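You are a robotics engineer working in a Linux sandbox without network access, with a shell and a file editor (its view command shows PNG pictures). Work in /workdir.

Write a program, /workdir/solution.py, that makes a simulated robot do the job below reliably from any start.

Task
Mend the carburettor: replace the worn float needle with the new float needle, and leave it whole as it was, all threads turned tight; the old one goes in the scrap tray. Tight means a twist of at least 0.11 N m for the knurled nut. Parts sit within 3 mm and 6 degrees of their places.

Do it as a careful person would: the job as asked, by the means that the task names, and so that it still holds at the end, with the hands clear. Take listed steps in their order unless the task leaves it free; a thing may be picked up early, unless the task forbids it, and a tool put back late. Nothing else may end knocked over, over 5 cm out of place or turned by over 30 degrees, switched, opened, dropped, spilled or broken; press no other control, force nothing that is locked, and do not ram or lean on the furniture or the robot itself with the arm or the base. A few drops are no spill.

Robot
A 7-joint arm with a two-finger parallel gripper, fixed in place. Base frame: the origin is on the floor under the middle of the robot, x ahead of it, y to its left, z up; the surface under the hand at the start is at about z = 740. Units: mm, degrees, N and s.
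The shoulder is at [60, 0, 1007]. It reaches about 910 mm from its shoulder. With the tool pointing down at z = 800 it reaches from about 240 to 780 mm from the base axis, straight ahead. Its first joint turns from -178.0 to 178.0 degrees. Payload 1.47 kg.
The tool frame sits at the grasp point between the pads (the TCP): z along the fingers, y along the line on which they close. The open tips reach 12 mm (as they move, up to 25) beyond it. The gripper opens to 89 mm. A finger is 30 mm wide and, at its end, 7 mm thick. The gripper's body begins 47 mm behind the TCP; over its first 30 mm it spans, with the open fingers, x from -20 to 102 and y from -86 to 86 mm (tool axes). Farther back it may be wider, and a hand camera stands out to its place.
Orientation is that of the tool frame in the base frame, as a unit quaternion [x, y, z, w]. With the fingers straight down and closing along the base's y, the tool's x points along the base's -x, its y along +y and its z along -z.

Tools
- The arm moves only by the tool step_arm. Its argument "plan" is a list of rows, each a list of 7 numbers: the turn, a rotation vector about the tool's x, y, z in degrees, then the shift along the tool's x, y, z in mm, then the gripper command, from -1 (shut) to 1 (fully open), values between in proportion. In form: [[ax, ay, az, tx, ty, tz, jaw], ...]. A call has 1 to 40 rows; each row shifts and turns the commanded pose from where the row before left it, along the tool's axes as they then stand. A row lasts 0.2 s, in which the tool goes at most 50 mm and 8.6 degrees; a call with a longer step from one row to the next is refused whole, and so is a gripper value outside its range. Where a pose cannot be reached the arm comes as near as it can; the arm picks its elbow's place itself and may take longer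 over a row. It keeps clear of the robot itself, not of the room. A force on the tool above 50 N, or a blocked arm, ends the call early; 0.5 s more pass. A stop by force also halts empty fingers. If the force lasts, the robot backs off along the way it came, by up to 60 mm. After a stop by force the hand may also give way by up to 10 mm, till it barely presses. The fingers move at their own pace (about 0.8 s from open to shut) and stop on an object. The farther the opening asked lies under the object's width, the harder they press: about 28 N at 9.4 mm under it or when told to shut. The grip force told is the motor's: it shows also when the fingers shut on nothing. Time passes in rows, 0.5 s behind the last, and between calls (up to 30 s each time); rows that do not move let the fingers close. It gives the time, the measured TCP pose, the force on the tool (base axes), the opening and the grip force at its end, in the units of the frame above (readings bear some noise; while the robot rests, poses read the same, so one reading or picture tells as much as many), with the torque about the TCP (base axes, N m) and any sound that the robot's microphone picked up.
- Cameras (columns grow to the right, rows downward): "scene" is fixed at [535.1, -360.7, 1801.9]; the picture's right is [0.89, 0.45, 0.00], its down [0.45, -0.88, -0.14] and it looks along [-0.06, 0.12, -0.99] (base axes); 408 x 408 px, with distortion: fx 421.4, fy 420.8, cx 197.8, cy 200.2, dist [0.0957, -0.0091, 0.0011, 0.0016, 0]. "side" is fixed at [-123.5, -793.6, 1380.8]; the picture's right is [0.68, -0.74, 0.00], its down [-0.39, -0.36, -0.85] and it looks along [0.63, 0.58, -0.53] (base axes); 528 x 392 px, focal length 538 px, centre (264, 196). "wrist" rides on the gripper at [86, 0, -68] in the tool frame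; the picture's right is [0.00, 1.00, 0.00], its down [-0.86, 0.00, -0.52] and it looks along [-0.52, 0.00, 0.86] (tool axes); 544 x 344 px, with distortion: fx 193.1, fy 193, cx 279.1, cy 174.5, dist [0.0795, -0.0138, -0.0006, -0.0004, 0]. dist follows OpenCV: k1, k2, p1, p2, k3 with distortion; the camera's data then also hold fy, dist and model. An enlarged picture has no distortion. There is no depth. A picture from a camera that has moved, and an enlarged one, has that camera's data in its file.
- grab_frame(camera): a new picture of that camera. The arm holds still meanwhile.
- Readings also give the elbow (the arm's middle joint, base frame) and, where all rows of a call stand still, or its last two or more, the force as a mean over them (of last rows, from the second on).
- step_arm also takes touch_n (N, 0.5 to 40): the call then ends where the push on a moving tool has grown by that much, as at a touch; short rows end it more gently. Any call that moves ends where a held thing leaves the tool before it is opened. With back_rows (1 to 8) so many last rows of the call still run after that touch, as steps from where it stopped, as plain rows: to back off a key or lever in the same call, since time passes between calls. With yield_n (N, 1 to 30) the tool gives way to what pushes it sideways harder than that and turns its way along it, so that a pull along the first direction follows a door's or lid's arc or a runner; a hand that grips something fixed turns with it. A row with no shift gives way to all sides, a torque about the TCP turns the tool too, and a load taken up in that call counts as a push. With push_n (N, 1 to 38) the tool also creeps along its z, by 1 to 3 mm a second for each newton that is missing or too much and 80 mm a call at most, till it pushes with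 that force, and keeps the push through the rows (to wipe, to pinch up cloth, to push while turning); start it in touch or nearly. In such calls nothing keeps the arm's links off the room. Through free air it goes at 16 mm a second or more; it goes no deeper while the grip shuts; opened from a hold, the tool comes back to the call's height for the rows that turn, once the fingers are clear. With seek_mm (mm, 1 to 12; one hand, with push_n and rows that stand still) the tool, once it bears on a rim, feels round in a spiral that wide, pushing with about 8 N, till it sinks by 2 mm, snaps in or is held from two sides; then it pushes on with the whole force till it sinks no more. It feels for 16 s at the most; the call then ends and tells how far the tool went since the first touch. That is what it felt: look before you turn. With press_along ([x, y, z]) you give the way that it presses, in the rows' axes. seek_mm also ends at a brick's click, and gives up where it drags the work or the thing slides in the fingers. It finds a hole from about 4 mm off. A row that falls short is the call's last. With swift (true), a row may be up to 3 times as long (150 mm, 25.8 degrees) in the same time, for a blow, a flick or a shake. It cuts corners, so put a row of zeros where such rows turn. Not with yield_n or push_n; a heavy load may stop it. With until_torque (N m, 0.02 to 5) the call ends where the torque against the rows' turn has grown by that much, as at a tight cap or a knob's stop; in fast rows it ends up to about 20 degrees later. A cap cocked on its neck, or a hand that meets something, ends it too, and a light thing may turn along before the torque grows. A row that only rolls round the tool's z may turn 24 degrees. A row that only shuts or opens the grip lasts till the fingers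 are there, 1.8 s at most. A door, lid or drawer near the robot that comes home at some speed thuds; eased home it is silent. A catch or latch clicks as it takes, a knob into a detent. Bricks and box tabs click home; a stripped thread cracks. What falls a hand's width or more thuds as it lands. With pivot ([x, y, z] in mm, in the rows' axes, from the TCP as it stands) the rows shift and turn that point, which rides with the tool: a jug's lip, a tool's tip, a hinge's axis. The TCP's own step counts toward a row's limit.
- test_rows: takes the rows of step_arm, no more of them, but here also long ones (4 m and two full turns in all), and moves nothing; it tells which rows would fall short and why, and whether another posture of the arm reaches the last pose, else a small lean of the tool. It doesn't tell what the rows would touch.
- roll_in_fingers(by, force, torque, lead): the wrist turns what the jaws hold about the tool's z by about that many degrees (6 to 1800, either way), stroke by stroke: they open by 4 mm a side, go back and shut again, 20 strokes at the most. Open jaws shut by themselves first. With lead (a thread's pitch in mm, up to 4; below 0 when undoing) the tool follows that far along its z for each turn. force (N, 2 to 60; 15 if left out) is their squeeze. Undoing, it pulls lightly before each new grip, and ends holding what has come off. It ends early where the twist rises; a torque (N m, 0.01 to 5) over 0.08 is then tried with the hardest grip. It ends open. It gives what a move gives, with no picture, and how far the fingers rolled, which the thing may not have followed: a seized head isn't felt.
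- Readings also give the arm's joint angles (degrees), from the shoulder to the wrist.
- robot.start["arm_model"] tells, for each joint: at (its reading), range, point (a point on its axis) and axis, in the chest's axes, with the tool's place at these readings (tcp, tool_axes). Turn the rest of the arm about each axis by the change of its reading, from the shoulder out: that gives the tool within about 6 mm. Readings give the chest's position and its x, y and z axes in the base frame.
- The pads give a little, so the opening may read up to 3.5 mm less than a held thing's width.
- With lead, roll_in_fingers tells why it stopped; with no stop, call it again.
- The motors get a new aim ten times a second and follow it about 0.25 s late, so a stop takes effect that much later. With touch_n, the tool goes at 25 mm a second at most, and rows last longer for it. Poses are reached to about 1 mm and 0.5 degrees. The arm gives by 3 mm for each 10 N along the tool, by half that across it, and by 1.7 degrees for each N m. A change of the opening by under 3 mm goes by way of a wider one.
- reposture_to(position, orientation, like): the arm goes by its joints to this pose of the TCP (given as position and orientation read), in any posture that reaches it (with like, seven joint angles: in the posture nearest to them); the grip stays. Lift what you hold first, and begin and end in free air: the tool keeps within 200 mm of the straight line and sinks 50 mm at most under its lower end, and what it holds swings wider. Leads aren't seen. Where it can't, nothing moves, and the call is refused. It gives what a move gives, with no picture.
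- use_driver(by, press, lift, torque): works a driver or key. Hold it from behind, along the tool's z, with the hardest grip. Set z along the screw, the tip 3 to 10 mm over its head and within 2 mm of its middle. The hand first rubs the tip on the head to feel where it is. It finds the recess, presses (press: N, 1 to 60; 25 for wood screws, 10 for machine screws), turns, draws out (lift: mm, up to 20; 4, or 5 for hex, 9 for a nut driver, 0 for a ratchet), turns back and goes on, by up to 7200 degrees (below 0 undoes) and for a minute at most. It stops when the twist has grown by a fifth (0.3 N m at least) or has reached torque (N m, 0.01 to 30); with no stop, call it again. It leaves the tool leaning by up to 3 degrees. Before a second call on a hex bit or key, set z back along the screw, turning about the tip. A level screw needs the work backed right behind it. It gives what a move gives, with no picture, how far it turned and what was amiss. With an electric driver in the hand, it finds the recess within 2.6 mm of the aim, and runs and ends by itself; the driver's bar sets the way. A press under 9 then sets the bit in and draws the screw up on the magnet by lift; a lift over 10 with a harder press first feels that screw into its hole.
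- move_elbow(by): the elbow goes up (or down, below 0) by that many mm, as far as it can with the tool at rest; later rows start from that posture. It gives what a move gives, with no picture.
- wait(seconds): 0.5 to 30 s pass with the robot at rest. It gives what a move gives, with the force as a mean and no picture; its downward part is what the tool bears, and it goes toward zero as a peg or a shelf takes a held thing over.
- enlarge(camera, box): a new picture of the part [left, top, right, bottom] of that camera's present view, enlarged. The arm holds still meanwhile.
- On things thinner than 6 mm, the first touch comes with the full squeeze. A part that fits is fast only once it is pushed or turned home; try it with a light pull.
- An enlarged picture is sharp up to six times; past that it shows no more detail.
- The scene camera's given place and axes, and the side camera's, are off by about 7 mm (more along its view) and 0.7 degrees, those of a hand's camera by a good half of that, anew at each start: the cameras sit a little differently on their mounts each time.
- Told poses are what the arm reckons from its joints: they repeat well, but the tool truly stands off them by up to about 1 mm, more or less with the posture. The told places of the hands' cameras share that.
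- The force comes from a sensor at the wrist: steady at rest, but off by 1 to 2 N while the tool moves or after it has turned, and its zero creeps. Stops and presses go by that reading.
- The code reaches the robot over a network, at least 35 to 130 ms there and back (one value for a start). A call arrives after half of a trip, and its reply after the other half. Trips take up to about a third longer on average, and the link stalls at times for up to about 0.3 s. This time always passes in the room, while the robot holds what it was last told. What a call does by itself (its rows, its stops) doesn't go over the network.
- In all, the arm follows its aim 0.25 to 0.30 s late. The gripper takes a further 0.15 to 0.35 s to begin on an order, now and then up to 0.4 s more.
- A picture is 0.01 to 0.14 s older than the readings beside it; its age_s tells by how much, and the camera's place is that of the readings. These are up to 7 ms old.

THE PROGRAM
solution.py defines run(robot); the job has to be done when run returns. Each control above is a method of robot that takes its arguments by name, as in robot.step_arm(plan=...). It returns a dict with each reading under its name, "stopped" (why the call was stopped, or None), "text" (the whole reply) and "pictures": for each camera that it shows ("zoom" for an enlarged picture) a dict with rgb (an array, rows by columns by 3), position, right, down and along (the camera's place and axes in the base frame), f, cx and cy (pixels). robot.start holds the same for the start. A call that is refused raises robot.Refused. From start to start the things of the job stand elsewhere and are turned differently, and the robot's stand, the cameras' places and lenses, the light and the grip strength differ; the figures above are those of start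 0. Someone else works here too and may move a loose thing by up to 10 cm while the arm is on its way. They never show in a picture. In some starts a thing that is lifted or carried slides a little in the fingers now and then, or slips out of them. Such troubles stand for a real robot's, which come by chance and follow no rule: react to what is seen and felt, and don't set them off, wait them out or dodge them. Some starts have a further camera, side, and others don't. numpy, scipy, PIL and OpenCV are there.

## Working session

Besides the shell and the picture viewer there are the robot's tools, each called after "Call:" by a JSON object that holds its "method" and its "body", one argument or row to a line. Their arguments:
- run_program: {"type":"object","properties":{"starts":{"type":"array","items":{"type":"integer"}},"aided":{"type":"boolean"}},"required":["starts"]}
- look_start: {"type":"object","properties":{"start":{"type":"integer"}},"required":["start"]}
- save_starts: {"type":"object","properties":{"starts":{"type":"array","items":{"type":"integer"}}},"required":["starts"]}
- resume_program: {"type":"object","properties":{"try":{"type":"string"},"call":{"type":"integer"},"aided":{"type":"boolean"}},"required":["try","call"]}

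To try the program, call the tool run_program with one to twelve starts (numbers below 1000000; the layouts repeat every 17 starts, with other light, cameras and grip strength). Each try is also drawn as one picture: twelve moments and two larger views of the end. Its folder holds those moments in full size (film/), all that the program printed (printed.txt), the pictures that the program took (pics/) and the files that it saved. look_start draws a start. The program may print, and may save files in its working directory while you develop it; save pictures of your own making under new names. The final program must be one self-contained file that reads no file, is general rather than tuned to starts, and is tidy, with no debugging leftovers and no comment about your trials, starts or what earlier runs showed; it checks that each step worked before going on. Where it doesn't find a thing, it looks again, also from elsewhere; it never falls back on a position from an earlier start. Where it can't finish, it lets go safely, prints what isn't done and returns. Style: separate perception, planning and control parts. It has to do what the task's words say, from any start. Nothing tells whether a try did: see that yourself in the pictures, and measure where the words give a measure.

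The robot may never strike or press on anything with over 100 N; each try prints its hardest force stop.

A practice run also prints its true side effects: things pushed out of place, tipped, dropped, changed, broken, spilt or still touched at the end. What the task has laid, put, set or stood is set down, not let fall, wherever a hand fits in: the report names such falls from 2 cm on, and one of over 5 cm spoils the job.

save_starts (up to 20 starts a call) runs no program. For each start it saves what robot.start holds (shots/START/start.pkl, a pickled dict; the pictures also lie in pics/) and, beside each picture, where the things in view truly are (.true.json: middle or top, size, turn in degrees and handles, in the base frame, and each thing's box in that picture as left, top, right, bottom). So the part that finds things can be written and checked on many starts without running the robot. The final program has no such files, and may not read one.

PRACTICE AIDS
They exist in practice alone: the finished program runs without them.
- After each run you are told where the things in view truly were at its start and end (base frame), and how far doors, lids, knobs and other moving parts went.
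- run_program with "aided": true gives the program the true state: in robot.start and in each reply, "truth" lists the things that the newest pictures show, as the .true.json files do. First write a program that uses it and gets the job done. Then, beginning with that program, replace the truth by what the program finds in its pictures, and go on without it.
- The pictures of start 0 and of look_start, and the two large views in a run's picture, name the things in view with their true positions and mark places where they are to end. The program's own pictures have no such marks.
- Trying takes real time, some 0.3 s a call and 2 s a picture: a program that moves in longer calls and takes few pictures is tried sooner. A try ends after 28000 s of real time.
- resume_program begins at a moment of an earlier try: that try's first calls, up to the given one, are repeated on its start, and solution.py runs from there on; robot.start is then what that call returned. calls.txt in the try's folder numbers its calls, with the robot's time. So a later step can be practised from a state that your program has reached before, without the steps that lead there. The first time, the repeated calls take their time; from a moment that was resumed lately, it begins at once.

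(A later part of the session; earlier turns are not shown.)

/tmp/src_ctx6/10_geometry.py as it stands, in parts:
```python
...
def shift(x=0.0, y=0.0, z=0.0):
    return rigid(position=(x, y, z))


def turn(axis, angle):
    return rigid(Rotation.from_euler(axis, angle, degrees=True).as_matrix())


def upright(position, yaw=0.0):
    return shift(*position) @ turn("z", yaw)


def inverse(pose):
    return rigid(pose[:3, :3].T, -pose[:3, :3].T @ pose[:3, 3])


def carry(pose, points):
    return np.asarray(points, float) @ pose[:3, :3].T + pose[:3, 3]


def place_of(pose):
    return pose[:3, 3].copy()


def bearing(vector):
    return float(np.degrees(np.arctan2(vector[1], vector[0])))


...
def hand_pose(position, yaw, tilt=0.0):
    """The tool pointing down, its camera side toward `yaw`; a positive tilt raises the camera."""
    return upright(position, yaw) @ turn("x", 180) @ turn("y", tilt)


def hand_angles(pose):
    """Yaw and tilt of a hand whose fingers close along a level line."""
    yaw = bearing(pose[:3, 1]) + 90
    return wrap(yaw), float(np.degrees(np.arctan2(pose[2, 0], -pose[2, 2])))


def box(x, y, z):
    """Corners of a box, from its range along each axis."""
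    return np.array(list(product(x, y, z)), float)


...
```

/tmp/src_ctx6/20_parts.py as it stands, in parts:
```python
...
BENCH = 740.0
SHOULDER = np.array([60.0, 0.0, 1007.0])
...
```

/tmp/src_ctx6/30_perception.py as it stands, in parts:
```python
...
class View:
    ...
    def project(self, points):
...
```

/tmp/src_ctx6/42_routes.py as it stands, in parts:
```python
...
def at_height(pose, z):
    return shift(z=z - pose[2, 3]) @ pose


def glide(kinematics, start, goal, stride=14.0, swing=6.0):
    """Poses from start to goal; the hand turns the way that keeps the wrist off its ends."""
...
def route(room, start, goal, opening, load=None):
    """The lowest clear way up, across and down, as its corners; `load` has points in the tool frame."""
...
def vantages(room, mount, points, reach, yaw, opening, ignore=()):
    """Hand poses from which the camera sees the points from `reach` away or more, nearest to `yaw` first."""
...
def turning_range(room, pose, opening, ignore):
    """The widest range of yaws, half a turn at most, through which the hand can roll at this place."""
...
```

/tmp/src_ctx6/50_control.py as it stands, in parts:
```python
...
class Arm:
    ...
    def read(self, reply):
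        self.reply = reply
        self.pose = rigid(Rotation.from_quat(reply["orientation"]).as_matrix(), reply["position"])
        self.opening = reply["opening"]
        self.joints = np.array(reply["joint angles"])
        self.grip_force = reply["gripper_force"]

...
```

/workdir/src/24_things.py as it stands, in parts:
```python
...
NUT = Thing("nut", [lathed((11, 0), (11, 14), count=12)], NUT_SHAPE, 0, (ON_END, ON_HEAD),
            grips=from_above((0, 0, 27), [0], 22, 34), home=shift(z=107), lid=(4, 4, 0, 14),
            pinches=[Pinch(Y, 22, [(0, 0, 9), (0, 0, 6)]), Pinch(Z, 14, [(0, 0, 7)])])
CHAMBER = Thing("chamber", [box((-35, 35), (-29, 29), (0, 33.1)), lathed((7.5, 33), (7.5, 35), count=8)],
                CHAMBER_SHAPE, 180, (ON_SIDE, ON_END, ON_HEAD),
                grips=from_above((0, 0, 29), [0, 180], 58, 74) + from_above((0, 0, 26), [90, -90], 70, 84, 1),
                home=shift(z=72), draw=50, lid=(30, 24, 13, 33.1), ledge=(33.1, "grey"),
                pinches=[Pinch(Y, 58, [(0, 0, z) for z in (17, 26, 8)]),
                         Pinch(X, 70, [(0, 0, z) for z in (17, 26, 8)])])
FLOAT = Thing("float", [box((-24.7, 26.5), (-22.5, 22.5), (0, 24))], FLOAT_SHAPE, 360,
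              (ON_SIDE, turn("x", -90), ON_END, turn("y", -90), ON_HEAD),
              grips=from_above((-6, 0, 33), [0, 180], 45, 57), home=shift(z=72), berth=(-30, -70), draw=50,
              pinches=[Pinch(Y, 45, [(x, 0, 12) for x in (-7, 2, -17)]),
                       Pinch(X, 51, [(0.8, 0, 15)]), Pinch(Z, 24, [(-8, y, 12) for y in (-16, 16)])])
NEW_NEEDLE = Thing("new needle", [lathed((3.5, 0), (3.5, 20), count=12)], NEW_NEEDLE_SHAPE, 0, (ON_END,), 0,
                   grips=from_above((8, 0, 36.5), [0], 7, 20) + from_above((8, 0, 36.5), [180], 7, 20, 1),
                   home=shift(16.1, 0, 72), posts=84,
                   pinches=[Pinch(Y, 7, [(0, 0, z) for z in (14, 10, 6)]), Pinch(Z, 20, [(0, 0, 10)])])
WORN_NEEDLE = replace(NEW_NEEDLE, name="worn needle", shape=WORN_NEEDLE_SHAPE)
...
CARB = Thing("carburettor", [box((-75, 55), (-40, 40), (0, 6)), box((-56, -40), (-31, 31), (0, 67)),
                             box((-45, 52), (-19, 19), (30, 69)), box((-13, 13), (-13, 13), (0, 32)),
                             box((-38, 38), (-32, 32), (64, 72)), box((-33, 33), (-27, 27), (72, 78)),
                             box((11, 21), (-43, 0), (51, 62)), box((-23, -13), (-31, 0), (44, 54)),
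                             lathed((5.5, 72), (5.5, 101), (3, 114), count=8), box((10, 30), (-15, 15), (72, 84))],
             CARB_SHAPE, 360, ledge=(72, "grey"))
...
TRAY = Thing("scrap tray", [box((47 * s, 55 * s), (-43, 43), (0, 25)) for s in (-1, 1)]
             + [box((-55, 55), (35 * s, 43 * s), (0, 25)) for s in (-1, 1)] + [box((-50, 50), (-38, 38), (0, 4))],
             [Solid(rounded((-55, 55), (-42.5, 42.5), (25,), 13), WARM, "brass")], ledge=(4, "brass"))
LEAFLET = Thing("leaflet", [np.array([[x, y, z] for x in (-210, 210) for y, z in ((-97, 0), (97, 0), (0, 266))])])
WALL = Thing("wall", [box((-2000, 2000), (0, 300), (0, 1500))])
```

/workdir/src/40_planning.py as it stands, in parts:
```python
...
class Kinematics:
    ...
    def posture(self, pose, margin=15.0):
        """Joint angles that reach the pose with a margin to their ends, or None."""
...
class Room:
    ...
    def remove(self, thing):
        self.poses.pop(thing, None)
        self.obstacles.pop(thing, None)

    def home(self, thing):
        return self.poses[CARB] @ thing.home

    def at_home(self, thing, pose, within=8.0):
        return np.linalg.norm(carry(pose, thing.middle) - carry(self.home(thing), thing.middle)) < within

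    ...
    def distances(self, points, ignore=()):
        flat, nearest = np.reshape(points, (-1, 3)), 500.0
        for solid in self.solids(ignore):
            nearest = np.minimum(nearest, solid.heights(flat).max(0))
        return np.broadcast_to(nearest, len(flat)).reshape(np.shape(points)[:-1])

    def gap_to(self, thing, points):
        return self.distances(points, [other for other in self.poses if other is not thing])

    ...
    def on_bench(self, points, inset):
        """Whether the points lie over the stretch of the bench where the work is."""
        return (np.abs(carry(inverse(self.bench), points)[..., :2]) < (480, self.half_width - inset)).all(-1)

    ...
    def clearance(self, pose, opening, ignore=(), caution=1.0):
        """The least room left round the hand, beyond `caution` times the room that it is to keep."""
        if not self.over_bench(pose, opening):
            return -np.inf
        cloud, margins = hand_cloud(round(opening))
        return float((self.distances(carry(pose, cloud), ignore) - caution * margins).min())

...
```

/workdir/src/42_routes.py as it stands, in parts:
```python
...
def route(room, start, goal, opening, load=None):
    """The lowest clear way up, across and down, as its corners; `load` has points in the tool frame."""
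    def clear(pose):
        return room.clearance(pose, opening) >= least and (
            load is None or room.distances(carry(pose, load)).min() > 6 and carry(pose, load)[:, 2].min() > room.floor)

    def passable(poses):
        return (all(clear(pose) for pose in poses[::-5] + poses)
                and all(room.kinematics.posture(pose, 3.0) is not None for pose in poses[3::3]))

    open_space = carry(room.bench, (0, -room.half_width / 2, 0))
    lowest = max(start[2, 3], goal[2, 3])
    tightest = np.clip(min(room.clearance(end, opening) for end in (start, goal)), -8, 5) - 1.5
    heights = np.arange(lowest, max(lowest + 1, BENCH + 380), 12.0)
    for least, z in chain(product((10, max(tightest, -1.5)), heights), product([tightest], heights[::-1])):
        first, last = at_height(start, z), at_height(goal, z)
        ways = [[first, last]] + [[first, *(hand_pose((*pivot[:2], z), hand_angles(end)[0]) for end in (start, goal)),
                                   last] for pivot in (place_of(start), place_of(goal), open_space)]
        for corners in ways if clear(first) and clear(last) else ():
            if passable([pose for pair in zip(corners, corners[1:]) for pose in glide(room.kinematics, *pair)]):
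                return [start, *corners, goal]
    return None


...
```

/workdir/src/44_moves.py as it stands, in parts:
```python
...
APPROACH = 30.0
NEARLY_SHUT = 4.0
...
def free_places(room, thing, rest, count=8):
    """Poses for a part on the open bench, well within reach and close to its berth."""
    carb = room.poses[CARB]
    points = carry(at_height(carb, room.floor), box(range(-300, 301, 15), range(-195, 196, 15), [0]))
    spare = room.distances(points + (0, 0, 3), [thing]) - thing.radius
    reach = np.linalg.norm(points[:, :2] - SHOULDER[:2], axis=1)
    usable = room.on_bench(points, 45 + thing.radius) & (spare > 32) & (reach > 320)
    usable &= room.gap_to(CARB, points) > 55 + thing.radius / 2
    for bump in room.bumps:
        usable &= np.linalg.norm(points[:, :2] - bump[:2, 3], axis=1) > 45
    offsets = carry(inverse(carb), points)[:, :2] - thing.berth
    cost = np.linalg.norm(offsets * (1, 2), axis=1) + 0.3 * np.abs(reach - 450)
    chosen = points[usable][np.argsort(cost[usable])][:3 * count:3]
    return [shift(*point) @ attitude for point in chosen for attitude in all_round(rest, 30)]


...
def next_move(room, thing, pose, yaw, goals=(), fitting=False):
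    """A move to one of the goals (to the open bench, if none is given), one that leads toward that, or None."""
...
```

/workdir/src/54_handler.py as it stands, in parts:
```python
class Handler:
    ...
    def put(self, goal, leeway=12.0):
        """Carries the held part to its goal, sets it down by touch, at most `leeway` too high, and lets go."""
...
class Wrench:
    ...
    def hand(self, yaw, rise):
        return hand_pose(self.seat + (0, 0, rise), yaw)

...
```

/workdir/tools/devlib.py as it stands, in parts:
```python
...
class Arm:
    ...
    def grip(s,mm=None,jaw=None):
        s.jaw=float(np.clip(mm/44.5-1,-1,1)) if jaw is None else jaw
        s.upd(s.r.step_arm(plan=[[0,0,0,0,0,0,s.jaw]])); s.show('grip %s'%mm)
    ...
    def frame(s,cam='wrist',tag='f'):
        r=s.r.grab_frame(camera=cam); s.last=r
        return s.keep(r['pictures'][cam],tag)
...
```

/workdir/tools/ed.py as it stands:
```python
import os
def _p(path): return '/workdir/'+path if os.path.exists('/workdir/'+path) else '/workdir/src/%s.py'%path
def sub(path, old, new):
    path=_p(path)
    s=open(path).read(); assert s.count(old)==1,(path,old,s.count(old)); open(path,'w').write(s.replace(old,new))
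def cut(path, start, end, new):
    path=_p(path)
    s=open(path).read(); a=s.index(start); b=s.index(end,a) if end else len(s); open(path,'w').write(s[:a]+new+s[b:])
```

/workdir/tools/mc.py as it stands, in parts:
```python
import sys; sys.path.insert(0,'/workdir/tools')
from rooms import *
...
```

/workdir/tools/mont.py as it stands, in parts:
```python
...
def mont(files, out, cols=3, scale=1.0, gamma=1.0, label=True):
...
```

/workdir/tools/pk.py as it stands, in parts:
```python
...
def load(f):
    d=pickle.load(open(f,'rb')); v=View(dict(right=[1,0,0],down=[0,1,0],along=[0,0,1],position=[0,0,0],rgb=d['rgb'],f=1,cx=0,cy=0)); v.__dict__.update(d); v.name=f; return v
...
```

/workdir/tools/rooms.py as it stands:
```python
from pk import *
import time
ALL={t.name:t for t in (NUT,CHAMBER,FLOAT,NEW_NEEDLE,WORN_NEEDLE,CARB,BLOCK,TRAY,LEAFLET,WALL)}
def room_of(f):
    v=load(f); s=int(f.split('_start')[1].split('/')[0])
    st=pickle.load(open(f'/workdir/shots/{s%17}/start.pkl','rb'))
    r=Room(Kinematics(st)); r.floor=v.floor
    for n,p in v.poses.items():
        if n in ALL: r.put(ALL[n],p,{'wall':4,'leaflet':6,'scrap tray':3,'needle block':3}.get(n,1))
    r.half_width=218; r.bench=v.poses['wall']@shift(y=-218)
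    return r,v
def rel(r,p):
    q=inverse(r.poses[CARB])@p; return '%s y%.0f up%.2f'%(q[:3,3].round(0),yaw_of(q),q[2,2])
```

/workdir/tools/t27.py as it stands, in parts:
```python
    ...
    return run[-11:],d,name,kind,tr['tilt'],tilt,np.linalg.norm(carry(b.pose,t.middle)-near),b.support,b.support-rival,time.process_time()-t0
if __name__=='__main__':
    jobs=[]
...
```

```bash
cd /workdir && python3 tools/rep.py 033 | cut -c1-700; awk -F'[][ ]' '$2>=180' runs/033_start158/said.txt | cut -c1-170 | head -70
```

```text
== 150 L14 368 t737 | new needle up0.00 | 243:!take:fingers have not closed on float | END cpu 46 j3max 35 j7max 146 
== 151 L15 340 t638 | 240:short chamber 9.7 | 243:short chamber 9.5 | 249:short chamber 11.1 | END cpu 36 j3max 64 j7max 142 
== 152 L16 322 t607 | END cpu 39 j3max 42 j7max 141 
== 153 L0 381 t692 | 195:short new needle 2.6 | 242:short chamber 4.1 | 245:short chamber 7.5 | 249:short chamber 3.9 | 252:short chamber 8.1 | 255:short chamber 6.9 | 259:short chamber 4.1 | 262:short chamber 5.0 | 266:short chamber 4.0 | 269:short chamber 5.8 | 272:short chamber 7.6 | 275:short chamber 9.8 | END cpu 38 j3max 34 j7max 145 
== 154 L1 435 t839 | new needle up0.00 | 276:!take:fingers have not closed on chamber | 316:short nut 3.5 | 319:short nut 3.7 | 323:short nut 5.7 | 326:short nut 4.4 | 329:short nut 4.8 | 332:short nut 7.3 | 335:short nut 5.7 | 338:short nut 6.6 | 341:short nut 7.0 | 344:short nut 9.0 | 348:!start_thread:nut does not go into its place | END cpu 48 j3max 46 j7max 149 
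== 155 L2 362 t700 | new needle up0.00 | END cpu 44 j3max 45 j7max 163 
== 156 L3 339 t645 | 234:!take:fingers met something on their way to chamber | END cpu 38 j3max 38 j7max 124 
== 157 L4 354 t708 | new needle up0.00 | c.45 | 220:short new needle 3.5 | 245:short float 3.1 | END cpu 41 j3max 55 j7max 156 
== 158 L5 536 t1012 | 190:!try_travel: row 10: held thing left tool | r.00 | 204:spot | new needle up0.00 | 225:short chamber 4.2 | 228:short chamber 6.6 | 231:short chamber 8.8 | 234:short chamber 12.3 | 238:short chamber 4.1 | 242:short chamber 4.5 | 245:short chamber 4.2 | 248:short chamber 8.2 | 252:short chamber 4.0 | 255:short chamber 7.6 | 258:short chamber 7.9 | new needle up0.00 | c.44 | try_travel NO WAY | 413:!travel:there is no clear way for hand | try_travel NO WAY | 425:!travel:there is no clear way for hand | try_travel NO WAY | 436:!travel:there is no clear way for hand | try_travel NO WAY | 447:!travel:there is no clear way for hand | try_travel NO WAY | 458:!travel:there is

== 159 L6 329 t633 | END cpu 36 j3max 47 j7max 136 
== 160 L7 377 t732 | c.46 | 232:!take:fingers met something on their way to float | END cpu 44 j3max 52 j7max 144 
== 161 L8 331 t654 | END cpu 37 j3max 36 j7max 156 
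[180 t354] recognise worn needle 0.63 [198.  -28.7   4.1] y93 up1.00  true tilt None next 0.36/0 d042
[184 t365] recognise new needle 0.57 [-166.6  135.4    0.1] y89 up1.00  true tilt None next 0.19/0 d044
[189 t377] take new needle yaw 149 tilt 0 op 6.7
[190 t379] step_arm STOPPED: stopped in row 10: the held thing left the tool; the commanded pose is now the measured one
[190 t379] RAISE in try_travel Mishap('the arm stopped: stopped in row 10: the held thing left the tool; the commanded pose is now the measured one')
[192 t382] recover done
[196 t390] recognise new needle 0.00   true tilt None next - d046
[200 t395] note_loose_furniture scrap tray [195.9 -27.    0.2] y-180 needle block [-170.7   50.8    0.2] y-180
[204 t395] spot new needle 0.63 [-208.7  102.5    3.7] y60 up0.00 | 0.48 [115.5 222.8   0.2] y90 up1.00 | 0.40 [40.3 34.8  0.2] y90 up1.00
[208 t408] recognise new needle 0.66 [-208.6  101.9    3.7] y60 up0.00  true tilt None next 0.44/0 d055
[212 t416] recognise chamber 0.65 [-300.4   74.4    0.2] y150 up1.00  true tilt None next 0.53/-1 d057
[219 t431] take chamber yaw 150 tilt 0 op 58.0
[221 t436] slide_in_hand chamber 0.55 shift [0.1 0.  6.2]  d059
[225 t442] lower chamber [ 0.  0. 72.] y-0 up1.00 yaw -180 tilt 0 short 4.2
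[228 t446] lower chamber [-1.3  0.  72. ] y-0 up1.00 yaw -180 tilt 0 short 6.6
[231 t449] lower chamber [ 1.3 -0.  72. ] y-0 up1.00 yaw -180 tilt 0 short 8.8
[234 t452] lower chamber [-0.   1.3 72. ] y-0 up1.00 yaw -180 tilt 0 short 12.3
[238 t457] lower chamber [ 0.  -1.3 72. ] y-0 up1.00 yaw -180 tilt 0 short 4.1
[242 t461] lower chamber [ 0.9 -0.9 72. ] y-0 up1.00 yaw -180 tilt 0 short 4.5
[245 t465] lower chamber [-0.9  0.9 72. ] y-0 up1.00 yaw -180 tilt 0 short 4.2
[248 t468] lower chamber [ 0.9  0.9 72. ] y-0 up1.00 yaw -180 tilt 0 short 8.2
[252 t472] lower chamber [-0.9 -0.9 72. ] y-0 up1.00 yaw -180 tilt 0 short 4.0
[255 t476] lower chamber [-2.6  0.  72. ] y-0 up1.00 yaw -180 tilt 0 short 7.6
[258 t479] lower chamber [ 2.6 -0.  72. ] y-0 up1.00 yaw -180 tilt 0 short 7.9
[262 t487] slide_in_hand chamber 0.58 shift [-0.3 -0.   4.3]  d060
[265 t492] lower chamber [-300.   120.     0.2] y-30 up1.00 yaw 150 tilt 0 short -0.3
[267 t495] recover done
[271 t501] recognise chamber 0.65 [-300.1  120.8    0.1] y150 up1.00  true tilt None next 0.52/-1 d061
[276 t514] take chamber yaw 150 tilt 0 op 58.0
[278 t518] slide_in_hand chamber 0.55 shift [-0.9 -0.   6.2]  d063
[282 t526] lower chamber [ 0.  0. 72.] y-0 up1.00 yaw -180 tilt 0 short -0.3
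[288 t535] confirm chamber 0.55 [-0.   0.  71.9] y-0 up1.00  d064
[294 t546] recognise new needle 0.67 [-208.5  101.8    3.7] y60 up0.00  true tilt None next 0.44/0 d066
[300 t562] take new needle yaw 60 tilt 0 op 6.7
[303 t573] lower new needle [-24.    0.  105.1] y-30 up1.00 yaw -30 tilt 90 short -0.6
[309 t585] confirm new needle 0.44 [-23.4  -0.  104.5] y-30 up1.00  d068
[314 t596] take new needle yaw 60 tilt 0 op 6.7
[317 t605] lower new needle [-255.    45.     0.2] y90 up1.00 yaw 90 tilt 0 short -1.0
[323 t614] recognise new needle 0.57 [-254.8   44.6    0.1] y88 up1.00  true tilt None next 0.18/0 d070
[327 t623] confirm chamber 0.56 [-0.1  0.2 71.9] y-0 up1.00  d072
[332 t637] take chamber yaw 0 tilt 0 op 58.0
[336 t644] slide_in_hand chamber 0.52 shift [-0.6 -0.   0.8]  d074
[338 t648] lower chamber [-300.   120.     0.2] y-30 up1.00 yaw -30 tilt 0 short 0.5
[348 t661] recognise chamber 0.64 [-299.2  120.2    0.2] y150 up1.00  true tilt None next 0.53/-1 d075
[356 t673] recognise new needle 0.57 [-254.9   44.6    0.1] y88 up1.00  true tilt None next 0.30/1 d077
[363 t686] take new needle yaw 148 tilt 0 op 6.7
[368 t699] tip_astray 0.00  d079
[371 t705] lower new needle [16.1  0.  72. ] y-0 up1.00 yaw 0 tilt 0 short -0.3
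[379 t716] confirm new needle 0.64 [15.8 -0.3 71.1] y-0 up1.00  d080
[383 t724] recognise float 0.64 [-60.4 120.4   0.3] y-30 up1.00  true tilt None next 0.41/-1 d082
[388 t737] take float yaw -30 tilt 0 op 45.2
[390 t740] slide_in_hand float 0.61 shift [-0.   0.   0.6]  d084
[393 t748] lower float [ 0.  0. 72.] y-0 up1.00 yaw 0 tilt 0 short 0.2
[399 t757] confirm float 0.50 [-0.2 -0.6 71.6] y0 up1.00  d085
[403 t766] recognise chamber 0.62 [-281.3  192.3    0.1] y151 up1.00  true tilt None next 0.47/-1 d087
[411 t795] recognise chamber 0.66 [-281.3  192.5    0.2] y151 up1.00  true tilt None next 0.54/-1 d089
[413 t801] try_travel NO WAY
[413 t801] RAISE in travel Mishap('there is no clear way for the hand')
[415 t805] recover done
[424 t829] recognise chamber 0.50 [-280.5  192.1    0.2] y150 up1.00  true tilt None next 0.40/-1 d091
[425 t832] try_travel NO WAY
[425 t832] RAISE in travel Mishap('there is no clear way for the hand')
[427 t839] recover done
[435 t847] recognise chamber 0.50 [-280.5  192.     0.1] y150 up1.00  true tilt None next 0.39/-1 d093
[436 t850] try_travel NO WAY
[436 t850] RAISE in travel Mishap('there is no clear way for the hand')
[438 t857] recover done
[446 t864] recognise chamber 0.50 [-280.6  192.     0.2] y150 up1.00  true tilt None next 0.39/-1 d095
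[447 t866] try_travel NO WAY
[447 t866] RAISE in travel Mishap('there is no clear way for the hand')
```

```bash
cd /workdir && sed -n '/^40[3-9] \|^41[0-5] /p' runs/033_start158/log.txt | cut -c1-210; cat > /tmp/t.py <<'E'
import sys; sys.path.insert(0,'/workdir/tools')
from rooms import *
r,v=room_of(sorted(glob.glob('/workdir/runs/033_start158/d091*.pkl'))[0])
for t,p in r.poses.items(): print(t.name,rel(r,p))
p=r.poses[CARB]@upright((-281.3,192.5,0.2),151); r.put(CHAMBER,p)
m=next_move(r,CHAMBER,p,0,[r.home(CHAMBER)],True)
print(type(m))
if isinstance(m,Shove): h=shift(z=APPROACH)@m.start; op=NEARLY_SHUT; print(m.way)
else: h=m.source@m.grip.frame@shift(z=-APPROACH); op=m.grip.gap; print(rel(r,m.goal))
print(rel(r,h),hand_angles(inverse(r.poses[CARB])@h),op)
for dz in range(0,330,24):
    q=shift(z=dz)@h; print(dz,round(r.clearance(q,op),1),r.kinematics.posture(q,3.0))
print(rel(r,v.hand),hand_angles(v.hand),r.clearance(v.hand,op))
print(route(r,v.hand,h,op))
E
python3 /tmp/t.py
```

```text
404 t776 step_arm follow<go<try_travel<g n40 {} p[ 315.3 -180.2  886. ] a[-60.   -0.1] F[ 0.6  0.6 -0.1] T[-0.09, 0.06, -0.03] op56.8 g0 j[14.2 18.2] 
405 t780 step_arm follow<go<try_travel<g n18 {} p[569.8 140.2 885.3] a[-60.2  14.9] F[0.6 0.7 0.1] T[-0.1, 0.09, -0.04] op56.8 g0 j[ 52.4 106. ] 
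406 t782 move_elbow raise_elbow<try_travel<g<look n0 {'by': 200} p[570.2 140.3 886.4] a[-60.2  14.9] F[0.3 0.8 0.4] T[-0.09, 0.02, -0.04] op56.8 g0 j[ 42.5 102.6] 
407 t783 move_elbow raise_elbow<try_travel<g<look n0 {'by': 200} p[570.  140.5 886. ] a[-60.2  14.7] F[ 0.8  0.7 -0.1] T[-0.08, 0.12, -0.05] op56.8 g0 j[26.2 98.3] 
409 t792 step_arm follow<go<try_travel<g n40 {} p[443.6 -64.4 885.9] a[60.   7.6] F[0.6 0.7 0.3] T[-0.11, 0.1, -0.01] op56.8 g0 j[-24.1 -74.8] 
410 t795 step_arm follow<go<try_travel<g n9 {} p[572.5  52.8 885.6] a[59.9 14.9] F[0.4 0.5 0.3] T[-0.08, 0.06, -0.01] op56.8 g0 j[-17.2 -74.2] 
412 t799 step_arm follow<go<set_opening<reach_for n2 {} p[572.9  53.7 945.4] a[59.9 14.8] F[0.4 0.8 0.2] T[-0.12, 0.07, -0.01] op56.8 g0 j[-17.6 -69.3] 
413 t801 step_arm set_opening<set_opening<reach_for<take n1 {} p[572.9  53.7 945.4] a[59.9 14.8] F[0.5 0.7 0.3] T[-0.11, 0.08, 0.0] op82.1 g0 j[-17.6 -69.3] 
414 t804 step_arm set_opening<release<recover<g n1 {} p[572.9  53.7 945.4] a[59.9 14.8] F[0.3 0.3 0.1] T[-0.04, 0.06, 0.0] op82.1 g0 j[-17.6 -69.3] 
415 t805 step_arm follow<go<release<recover n3 {} p[569.1  47.2 973.8] a[59.9 14.9] F[0.6 0.5 0.1] T[-0.06, 0.09, 0.01] op82.1 g0 j[-17.9 -68.1] 
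wall [ -1. 239.  -0.] y-1 up1.00
leaflet [333. 135.  -0.] y180 up1.00
carburettor [0. 0. 0.] y-0 up1.00
scrap tray [196. -27.   0.] y-180 up1.00
needle block [-171.   51.    0.] y-180 up1.00
nut [-255.  -16.    0.] y92 up1.00
worn needle [198. -29.   4.] y93 up1.00
chamber [-281.  193.    0.] y-29 up1.00
new needle [16.  0. 72.] y-0 up1.00
float [ 0.  0. 72.] y-0 up1.00
<class 'pk.Move'>
[-300.   75.    0.] y120 up1.00
[-291.  174.   59.] y-119 up-0.98 (-119.0, -9.999999999999996) 82
0 9.7 [  13.06   21.32    0.    121.6   -13.29   30.28 -126.96]
24 13.7 [  13.27   18.4     0.    121.14  -12.14   33.61 -128.13]
48 13.7 [  13.41   15.7     0.    120.46  -11.19   36.9  -129.15]
72 13.7 [  13.59   13.25    0.    119.31  -10.38   40.48 -130.04]
96 13.7 [  13.73   11.07    0.    117.85   -9.71   44.09 -130.82]
120 13.7 [  13.86    9.16    0.    116.09   -9.15   47.74 -131.51]
144 13.7 [  13.98    7.53    0.    114.02   -8.68   51.41 -132.14]
168 13.7 [  14.07    6.12    0.    111.75   -8.21   55.02 -132.82]
192 13.7 [  14.16    5.09    0.    109.02   -7.95   58.78 -133.26]
216 13.7 [  14.25    4.34    0.    105.95   -7.67   62.58 -133.75]
240 13.7 [  14.34    3.89    0.    102.57   -7.44   66.4  -134.22]
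264 13.7 [  14.43    3.74    0.     98.83   -7.26   70.27 -134.67]
288 13.7 [  14.5     3.92    0.     94.71   -7.11   74.19 -135.1 ]
312 13.7 [  14.58    4.44    0.     90.15   -7.     78.2  -135.53]
[-275.  176.  153.] y-60 up-0.97 (-150.07285022872725, -14.99520163760936) 19.51145501969347
None
```

```bash
cd /workdir && cat >> /tmp/t.py <<'E'
s=v.hand; print(r.kinematics.posture(s,0.0), r.kinematics.posture(h,0.0))
for z in (s[2,3],s[2,3]+60,1100):
    G=glide(r.kinematics,at_height(s,z),at_height(h,z))
    print(z,[(round(hand_angles(q)[0]),round(r.clearance(q,op)),r.kinematics.posture(q,3.0) is not None) for q in G[::2]])
osp=carry(r.bench,(0,-r.half_width/2,0)); print(osp, rel(r,shift(*osp)))
z=1000
c=[at_height(s,z),*(hand_pose((*osp[:2],z),hand_angles(e)[0]) for e in (s,h)),at_height(h,z)]
for a,b in zip(c,c[1:]): print([(round(hand_angles(q)[0]),round(r.clearance(q,op)),r.kinematics.posture(q,3.0) is not None) for q in glide(r.kinematics,a,b)[::3]])
E
python3 /tmp/t.py | tail -9
```

```text
None
[  8.44   7.66   0.   125.23   9.83  33.5  151.  ] [  13.06   21.32    0.    121.6   -13.29   30.28 -126.96]
893.3 [(-150, 20, True), (-138, 8, True), (-126, -5, True), (-115, -16, True), (-103, -23, True), (-91, -27, True), (-79, -30, True), (-67, -30, True), (-56, -41, True), (-44, -52, True), (-32, -60, True), (-20, -68, True), (-8, -70, True), (3, -70, True), (15, -68, True), (27, -62, True), (39, -50, True), (51, -40, True), (63, -27, True), (74, -29, True), (86, -27, True), (98, -25, True), (110, -19, True), (122, -11, True), (133, 1, True), (145, 15, True)]
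953.3 [(-150, 20, True), (-138, 8, True), (-126, -5, True), (-115, -16, True), (-103, -23, True), (-91, -27, True), (-79, -30, True), (-67, -30, True), (-56, -41, True), (-44, -52, True), (-32, -60, True), (-20, -68, True), (-8, -70, True), (3, -70, True), (15, -68, True), (27, -62, True), (39, -50, True), (51, -40, True), (63, -27, True), (74, -29, True), (86, -27, True), (98, -25, True), (110, -19, True), (122, -11, True), (133, 1, True), (145, 15, True)]
1100 [(-150, 20, True), (-138, 8, True), (-126, -5, True), (-115, -16, True), (-103, -23, True), (-91, -27, True), (-79, -30, True), (-67, -30, True), (-56, -41, True), (-44, -52, True), (-32, -60, True), (-20, -68, True), (-8, -70, True), (3, -70, True), (15, -68, True), (27, -62, True), (39, -50, True), (51, -40, True), (63, -27, True), (74, -29, True), (86, -27, True), (98, -25, True), (110, -19, True), (122, -11, True), (133, 1, True), (145, 15, True)]
[ 317.02 -180.79  740.  ] [ -4. -88.  -0.] y90 up1.00
[(-150, 20, True), (-150, 46, True), (-150, 73, True), (-150, 100, True), (-150, 127, True), (-150, 130, True), (-150, 126, True), (-150, 123, True), (-150, 131, True), (-150, 132, True)]
[(-150, 132, True), (-168, 132, True), (175, 132, True), (157, 132, True)]
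[(151, 132, False), (169, 132, True), (-173, 132, True), (-156, 130, True), (-138, 115, True), (-120, 131, True), (-103, 131, True), (-85, 108, True), (-67, 118, True), (-50, 116, True), (-32, 84, True), (-14, 61, True), (4, 47, True), (21, 37, True), (39, 37, True), (57, 46, True), (74, 28, True), (92, 17, True), (110, 10, True), (128, 11, True), (145, 19, True)]
```

```bash
cd /workdir && cp -r src /tmp/src_ctx7 && cat > tools/mc2.py <<'E'
"""mc2.py seed n: parts moved by someone; checks looks, plan and routes."""
import sys; sys.path.insert(0,'/workdir/tools')
from rooms import *
from collections import Counter
rng=np.random.default_rng(int(sys.argv[1])); N=int(sys.argv[2])
F={}
for run in sorted(glob.glob('/workdir/runs/029_start*')+glob.glob('/workdir/runs/033_start*')):
    s=int(run.split('start')[1]); fs=sorted(glob.glob(run+'/d*_inspect_wornneedle.pkl'))
    if fs: F[s%17]=fs[-1]
res=Counter()
for i in range(N):
    L=rng.choice(sorted(F)); r,v=room_of(F[L]); th=[CHAMBER,FLOAT,NUT,NEW_NEEDLE][rng.integers(4)]
    if th not in r.poses: continue
    r.remove(WORN_NEEDLE)
    for o in {CHAMBER:(FLOAT,NEW_NEEDLE),FLOAT:(NEW_NEEDLE,),NUT:(FLOAT,NEW_NEEDLE,CHAMBER),NEW_NEEDLE:()}[th]: r.put(o,r.home(o))
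    for k in range(50):
        a=rng.uniform(0,6.283); d=rng.uniform(55,100)
        p=at_height(shift(d*np.cos(a),d*np.sin(a),0)@r.poses[th]@turn('z',rng.uniform(-30,30)),r.floor)
        pts=carry(p,th.corners)
        if r.on_bench(pts,8).all() and r.distances(np.vstack([pts,carry(p,th.middle)]),[th]).min()>8 and r.distances(carry(p,th.middle),[th])>th.radius: break
    else: continue
    r.put(th,p); t0=time.time(); mid=carry(p,th.middle)
    points=mid+0.3*th.radius*box((-1,1),(-1,1),[0]); hand=v.hand; op=57; out='ok'
    az=bearing(mid-SHOULDER); yaw=hand_angles(hand)[0]+rng.choice([0,90,-90])
    for j in range(2):
        for g in islice(vantages(r,pickle.load(open(F[L],'rb'))['hand'].__class__ and inverse(v.hand)@v.pose,points,165,yaw,op,[th]),6):
            if route(r,hand,g,op): hand=g; break
        else: out='nolook%d'%j; break
        q=r.kinematics.posture(hand,0); yaw=hand_angles(hand)[0]+np.copysign(90,q[6])
    if out in('ok','nolook1'):
        goals=[r.home(th)]
        if th is NUT:
            lo,hi=turning_range(r,r.home(NUT)@NUT.grips[0].frame,34,[NUT]); goals=[hand_pose(place_of(r.home(NUT)@NUT.grips[0].frame)+(0,0,6),hi)@inverse(NUT.grips[0].frame)]
        m=next_move(r,th,p,hand_angles(hand)[0],goals,True)
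        if not m: out='nomove'
        else:
            op2=NEARLY_SHUT if isinstance(m,Shove) else m.grip.gap
            while min(r.clearance(hand,g) for g in np.linspace(op,op2,6))<4 and hand[2,3]<BENCH+200: hand=shift(z=10)@hand
            if isinstance(m,Shove): out='shove' if route(r,hand,shift(z=APPROACH)@m.start,op2) else 'noway shove'
            else:
                h=m.source@m.grip.frame
                if not route(r,hand,h@shift(z=-APPROACH),op2): out='noway'
                else:
                    r.remove(th); over=shift(z=th.draw if r.at_home(th,m.goal) else APPROACH)@m.goal@m.grip.frame
                    if not route(r,shift(z=APPROACH)@h,over,m.grip.width,carry(inverse(m.grip.frame),th.corners)): out='noway load'
                    elif not r.at_home(th,m.goal): out='twostep'
    res[out]+=1
    if out not in('ok','twostep'): print('L%d'%L,th.name,rel(r,p),'reach %.0f'%np.linalg.norm(mid[:2]-SHOULDER[:2]),out,'%.0fs'%(time.time()-t0),flush=True)
print(sorted(F),res)
E
(timeout 500 python3 tools/mc2.py 1 250 > /tmp/m1.txt 2>&1 &) ; timeout 500 python3 tools/mc2.py 2 250 > /tmp/m2.txt 2>&1; sleep 20; cat /tmp/m1.txt /tmp/m2.txt
```

```text
L12 float [-17. 181.  -0.] y-31 up1.00 reach 648 shove 5s
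L5 float [-96. 195.   0.] y-15 up1.00 reach 547 nomove 4s
L5 float [-52. 192.   0.] y-7 up1.00 reach 553 nomove 8s
L15 float [-40. 178.  -1.] y-26 up1.00 reach 542 shove 8s
L2 float [-60. 188.   0.] y-21 up1.00 reach 583 noway 4s
[0, 1, 2, 3, 4, 5, 6, 7, 8, 12, 14, 15, 16] Counter({'ok': 226, 'twostep': 19, 'shove': 2, 'nomove': 2, 'noway': 1})
L0 new needle [-265.  187.    0.] y92 up1.00 reach 596 noway 6s
L15 float [-124.  177.   -1.] y-38 up1.00 reach 525 noway 3s
L5 new needle [-118.  221.    0.] y95 up1.00 reach 570 nolook0 0s
L15 float [  2. 181.  -1.] y-25 up1.00 reach 558 nomove 10s
L2 float [ 35. 153.   0.] y-31 up1.00 reach 561 shove 4s
L3 new needle [-284.  175.   -1.] y50 up1.00 reach 643 noway 3s
L5 float [ -8. 169.   0.] y-9 up1.00 reach 544 shove 21s
[0, 1, 2, 3, 4, 5, 6, 7, 8, 12, 14, 15, 16] Counter({'ok': 220, 'twostep': 23, 'noway': 3, 'shove': 2, 'nolook0': 1, 'nomove': 1})
```

```bash
cd /workdir && python3 - <<'E'
import sys; sys.path.insert(0,'tools')
from ed import *
sub('42_routes','''    open_space = carry(room.bench, (0, -room.half_width / 2, 0))
''','''    pivots = [SHOULDER + share * (place_of(end) - SHOULDER) for share in (1.0, 0.75) for end in (start, goal)]
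    pivots.append(carry(room.bench, (0, -room.half_width / 2, 0)))
''')
sub('42_routes','''                                   last] for pivot in (place_of(start), place_of(goal), open_space)]''','''                                   last] for pivot in pivots]''')
sub('44_moves','''box(range(-300, 301, 15), range(-195, 196, 15), [0]))''','''box(range(-375, 301, 15), range(-195, 196, 15), [0]))''')
sub('44_moves','''    cost = np.linalg.norm(offsets * (1, 2), axis=1) + 0.3 * np.abs(reach - 450)
''','''    cost = np.linalg.norm(offsets * (1, 2), axis=1) + 0.3 * np.abs(reach - 450)
    cost += 4 * np.maximum(170 - room.gap_to(WALL, points), 0)
''')
E
cat > tools/berths.py <<'E'
import sys; sys.path.insert(0,'/workdir/tools')
from rooms import *
def layouts():
    F={}
    for run in sorted(glob.glob('/workdir/runs/02[569]_start*')+glob.glob('/workdir/runs/03[23]_start*')):
        s=int(run.split('start')[1]); fs=sorted(glob.glob(run+'/d*_inspect_nut.pkl'))
        if fs: F[s%17]=fs[0]
    return F
def laid(f):
    r,v=room_of(f)
    for th in (NUT,CHAMBER,FLOAT):
        m=next_move(r,th,r.home(th),0); r.put(th,m.goal)
    return r,v
if __name__=='__main__':
    for L,f in sorted(layouts().items()):
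        r,v=laid(f); c=lambda p:carry(inverse(r.poses[CARB]),p)[:2].round().astype(int)
        print(L,'sh',c(SHOULDER),*['%s%s'%(t.name[:4],c(place_of(r.poses[t]))) for t in (TRAY,LEAFLET,NEW_NEEDLE,NUT,CHAMBER,FLOAT)])
E
python3 tools/berths.py
```

```text
0 sh [-136 -395] scra[22 95] leaf[331 132] new [-240   96] nut[-150  -30] cham[-300  -15] floa[135 -60]
1 sh [ -42 -512] scra[196 -29] leaf[355 128] new [-150  -30] nut[-210  -30] cham[-300  -60] floa[-150 -105]
2 sh [ -84 -395] scra[197 -30] leaf[303 141] new [-150  -30] nut[-210  -30] cham[-300    0] floa[-240 -105]
3 sh [-196 -462] scra[-30 105] leaf[356  36] new [-206  135] nut[-150  -30] cham[-300  -15] floa[  90 -120]
4 sh [ -87 -396] scra[196 -30] leaf[326 132] new [-150  -31] nut[-210  -30] cham[-300    0] floa[-240 -105]
5 sh [-186 -345] scra[196 -29] leaf[333 135] new [-167  135] nut[-255  -15] cham[-345   15] floa[-285  105]
6 sh [ -93 -511] scra[196 -30] leaf[338 132] new [ 12 -84] nut[-150  -30] cham[-240  -75] floa[ -60 -120]
7 sh [ -96 -462] scra[-23 112] leaf[281 110] new [ 96 -31] nut[-150  -30] cham[-240  -75] floa[ -30 -120]
8 sh [ -92 -513] scra[-14 105] leaf[288  27] new [-67 -53] nut[-150  -30] cham[-240  -60] floa[-345 -105]
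9 sh [-237 -344] scra[198 -32] leaf[347 140] new [-253   39] nut[-150  -30] cham[-315  -30] floa[   0 -120]
10 sh [-127 -504] scra[197 -32] leaf[346 141] new [-75  55] nut[-150  -30] cham[-240  -75] floa[-345  -90]
11 sh [-238 -393] scra[196 -33] leaf[333 132] new [-149  -24] nut[-210  -30] cham[-300    0] floa[-345  -90]
12 sh [-279 -412] scra[196 -32] leaf[352 122] new [-73 -44] nut[-150  -30] cham[-300  -15] floa[ -15 -120]
13 sh [ -43 -512] scra[192 -36] leaf[352 141] new [ 67 -26] nut[-150  -30] cham[-240  -75] floa[ -30 -120]
14 sh [ -42 -462] scra[198 -32] leaf[340 135] new [-149  -30] nut[-210  -30] cham[-300  -60] floa[ -30 -120]
15 sh [-186 -344] scra[196 -32] leaf[314 136] new [-131  -70] nut[-255  -15] cham[-345   15] floa[  45 -120]
16 sh [-142 -562] scra[  8 110] leaf[335 115] new [-159  -44] nut[-210  -30] cham[-300  -60] floa[135 -75]
```

```bash
cd /workdir && cat > /tmp/t.py <<'E'
import sys; sys.path.insert(0,'/workdir/tools')
from berths import *
ims=[]
for L,f in sorted(layouts().items()):
    r,v=room_of(f); w=load(sorted(glob.glob(f.rsplit('/',1)[0]+'/d*_note_furniture.pkl'))[-1])
    X,Yy=np.meshgrid(np.arange(-700,500,4.),np.arange(280,-260,-4.))
    P=carry(r.poses[CARB],np.dstack([X,Yy,0*X])); px=w.project(P).astype(np.float32)
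    im=cv2.remap(bgr(w,label=False),px[...,0],px[...,1],cv2.INTER_LINEAR)
    cv2.line(im,((700-420)//4,0),((700-420)//4,200),(0,0,255),1); cv2.putText(im,str(L),(3,12),0,.45,(0,255,255)); ims.append(im)
mont(ims,'/tmp/a.png',5,1.0)
E
python3 /tmp/t.py; python3 - <<'E'
import re
s=open('/workdir/tools/mc2.py').read()
s=s.replace("from rooms import *","from berths import *\nimport copy")
a=s.index("F={}"); b=s.index("res=Counter()")
s=s[:a]+"F=layouts(); RM={L:laid(f) for L,f in F.items()}\n"+s[b:]
s=s.replace("r,v=room_of(F[L]);","r,v=RM[L]; r=copy.copy(r); r.poses=dict(r.poses); r.obstacles=dict(r.obstacles);")
s=s.replace("pickle.load(open(F[L],'rb'))['hand'].__class__ and ","")
open('/workdir/tools/mc2.py','w').write(s)
E
(timeout 500 python3 tools/mc2.py 1 500 > /tmp/m1.txt 2>&1 &) ; timeout 500 python3 tools/mc2.py 2 500 > /tmp/m2.txt 2>&1; sleep 20; cat /tmp/m1.txt /tmp/m2.txt
```

```text
L10 new needle [ 9. 68. -1.] y-105 up0.00 reach 588 nomove 1s
L10 new needle [-98.  -3.  -1.] y75 up0.00 reach 504 nomove 0s
L13 new needle [  66. -103.   -0.] y11 up0.00 reach 432 nomove 1s
L5 new needle [-144.  223.    0.] y86 up1.00 reach 570 nolook0 0s
L3 new needle [-209.  221.   -1.] y54 up1.00 reach 682 nolook0 0s
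L13 new needle [  18. -111.   -0.] y-169 up0.00 reach 414 nomove 1s
L13 new needle [ 88. -99.  -0.] y-169 up0.00 reach 442 nomove 1s
L13 new needle [ 94. -83.  -0.] y11 up0.00 reach 459 nomove 1s
L10 new needle [-86. -43.  -1.] y75 up0.00 reach 465 nomove 1s
L13 new needle [ 84. -97.  -0.] y11 up0.00 reach 443 nomove 1s
L5 new needle [-190.  216.    0.] y116 up1.00 reach 560 nolook0 0s
L10 new needle [-20.  75.  -1.] y-105 up0.00 reach 590 nomove 1s
L13 new needle [115. -60.  -0.] y-169 up0.00 reach 487 nomove 1s
[0, 1, 2, 3, 4, 5, 6, 7, 8, 9, 10, 11, 12, 13, 14, 15, 16] Counter({'ok': 459, 'twostep': 28, 'nomove': 10, 'nolook0': 3})
L10 new needle [-53. 108.  -1.] y75 up0.00 reach 618 nomove 1s
L13 new needle [  55. -100.   -0.] y11 up0.00 reach 433 nomove 1s
L13 new needle [121.  22.  -0.] y-169 up0.00 reach 567 nomove 1s
L13 new needle [106.  13.  -0.] y11 up0.00 reach 555 nomove 1s
L10 new needle [-72. 151.  -1.] y-105 up0.00 reach 659 nomove 1s
L10 new needle [-28. 110.  -1.] y75 up0.00 reach 623 nomove 1s
L13 new needle [ 71. -90.  -0.] y11 up0.00 reach 446 nomove 1s
L13 new needle [  56. -102.   -0.] y11 up0.00 reach 430 nomove 1s
L10 new needle [-108.  -23.   -1.] y-105 up0.00 reach 484 nomove 0s
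L10 new needle [-90. 136.  -1.] y75 up0.00 reach 644 nomove 1s
L10 new needle [-57. 151.  -1.] y75 up0.00 reach 661 nomove 1s
L13 new needle [106. -94.  -0.] y-169 up0.00 reach 452 nomove 1s
L10 new needle [-148.  104.   -1.] y-105 up0.00 reach 611 nomove 1s
L13 new needle [106.  22.  -0.] y-169 up0.00 reach 563 nomove 1s
[0, 1, 2, 3, 4, 5, 6, 7, 8, 9, 10, 11, 12, 13, 14, 15, 16] Counter({'ok': 447, 'twostep': 39, 'nomove': 14})
```

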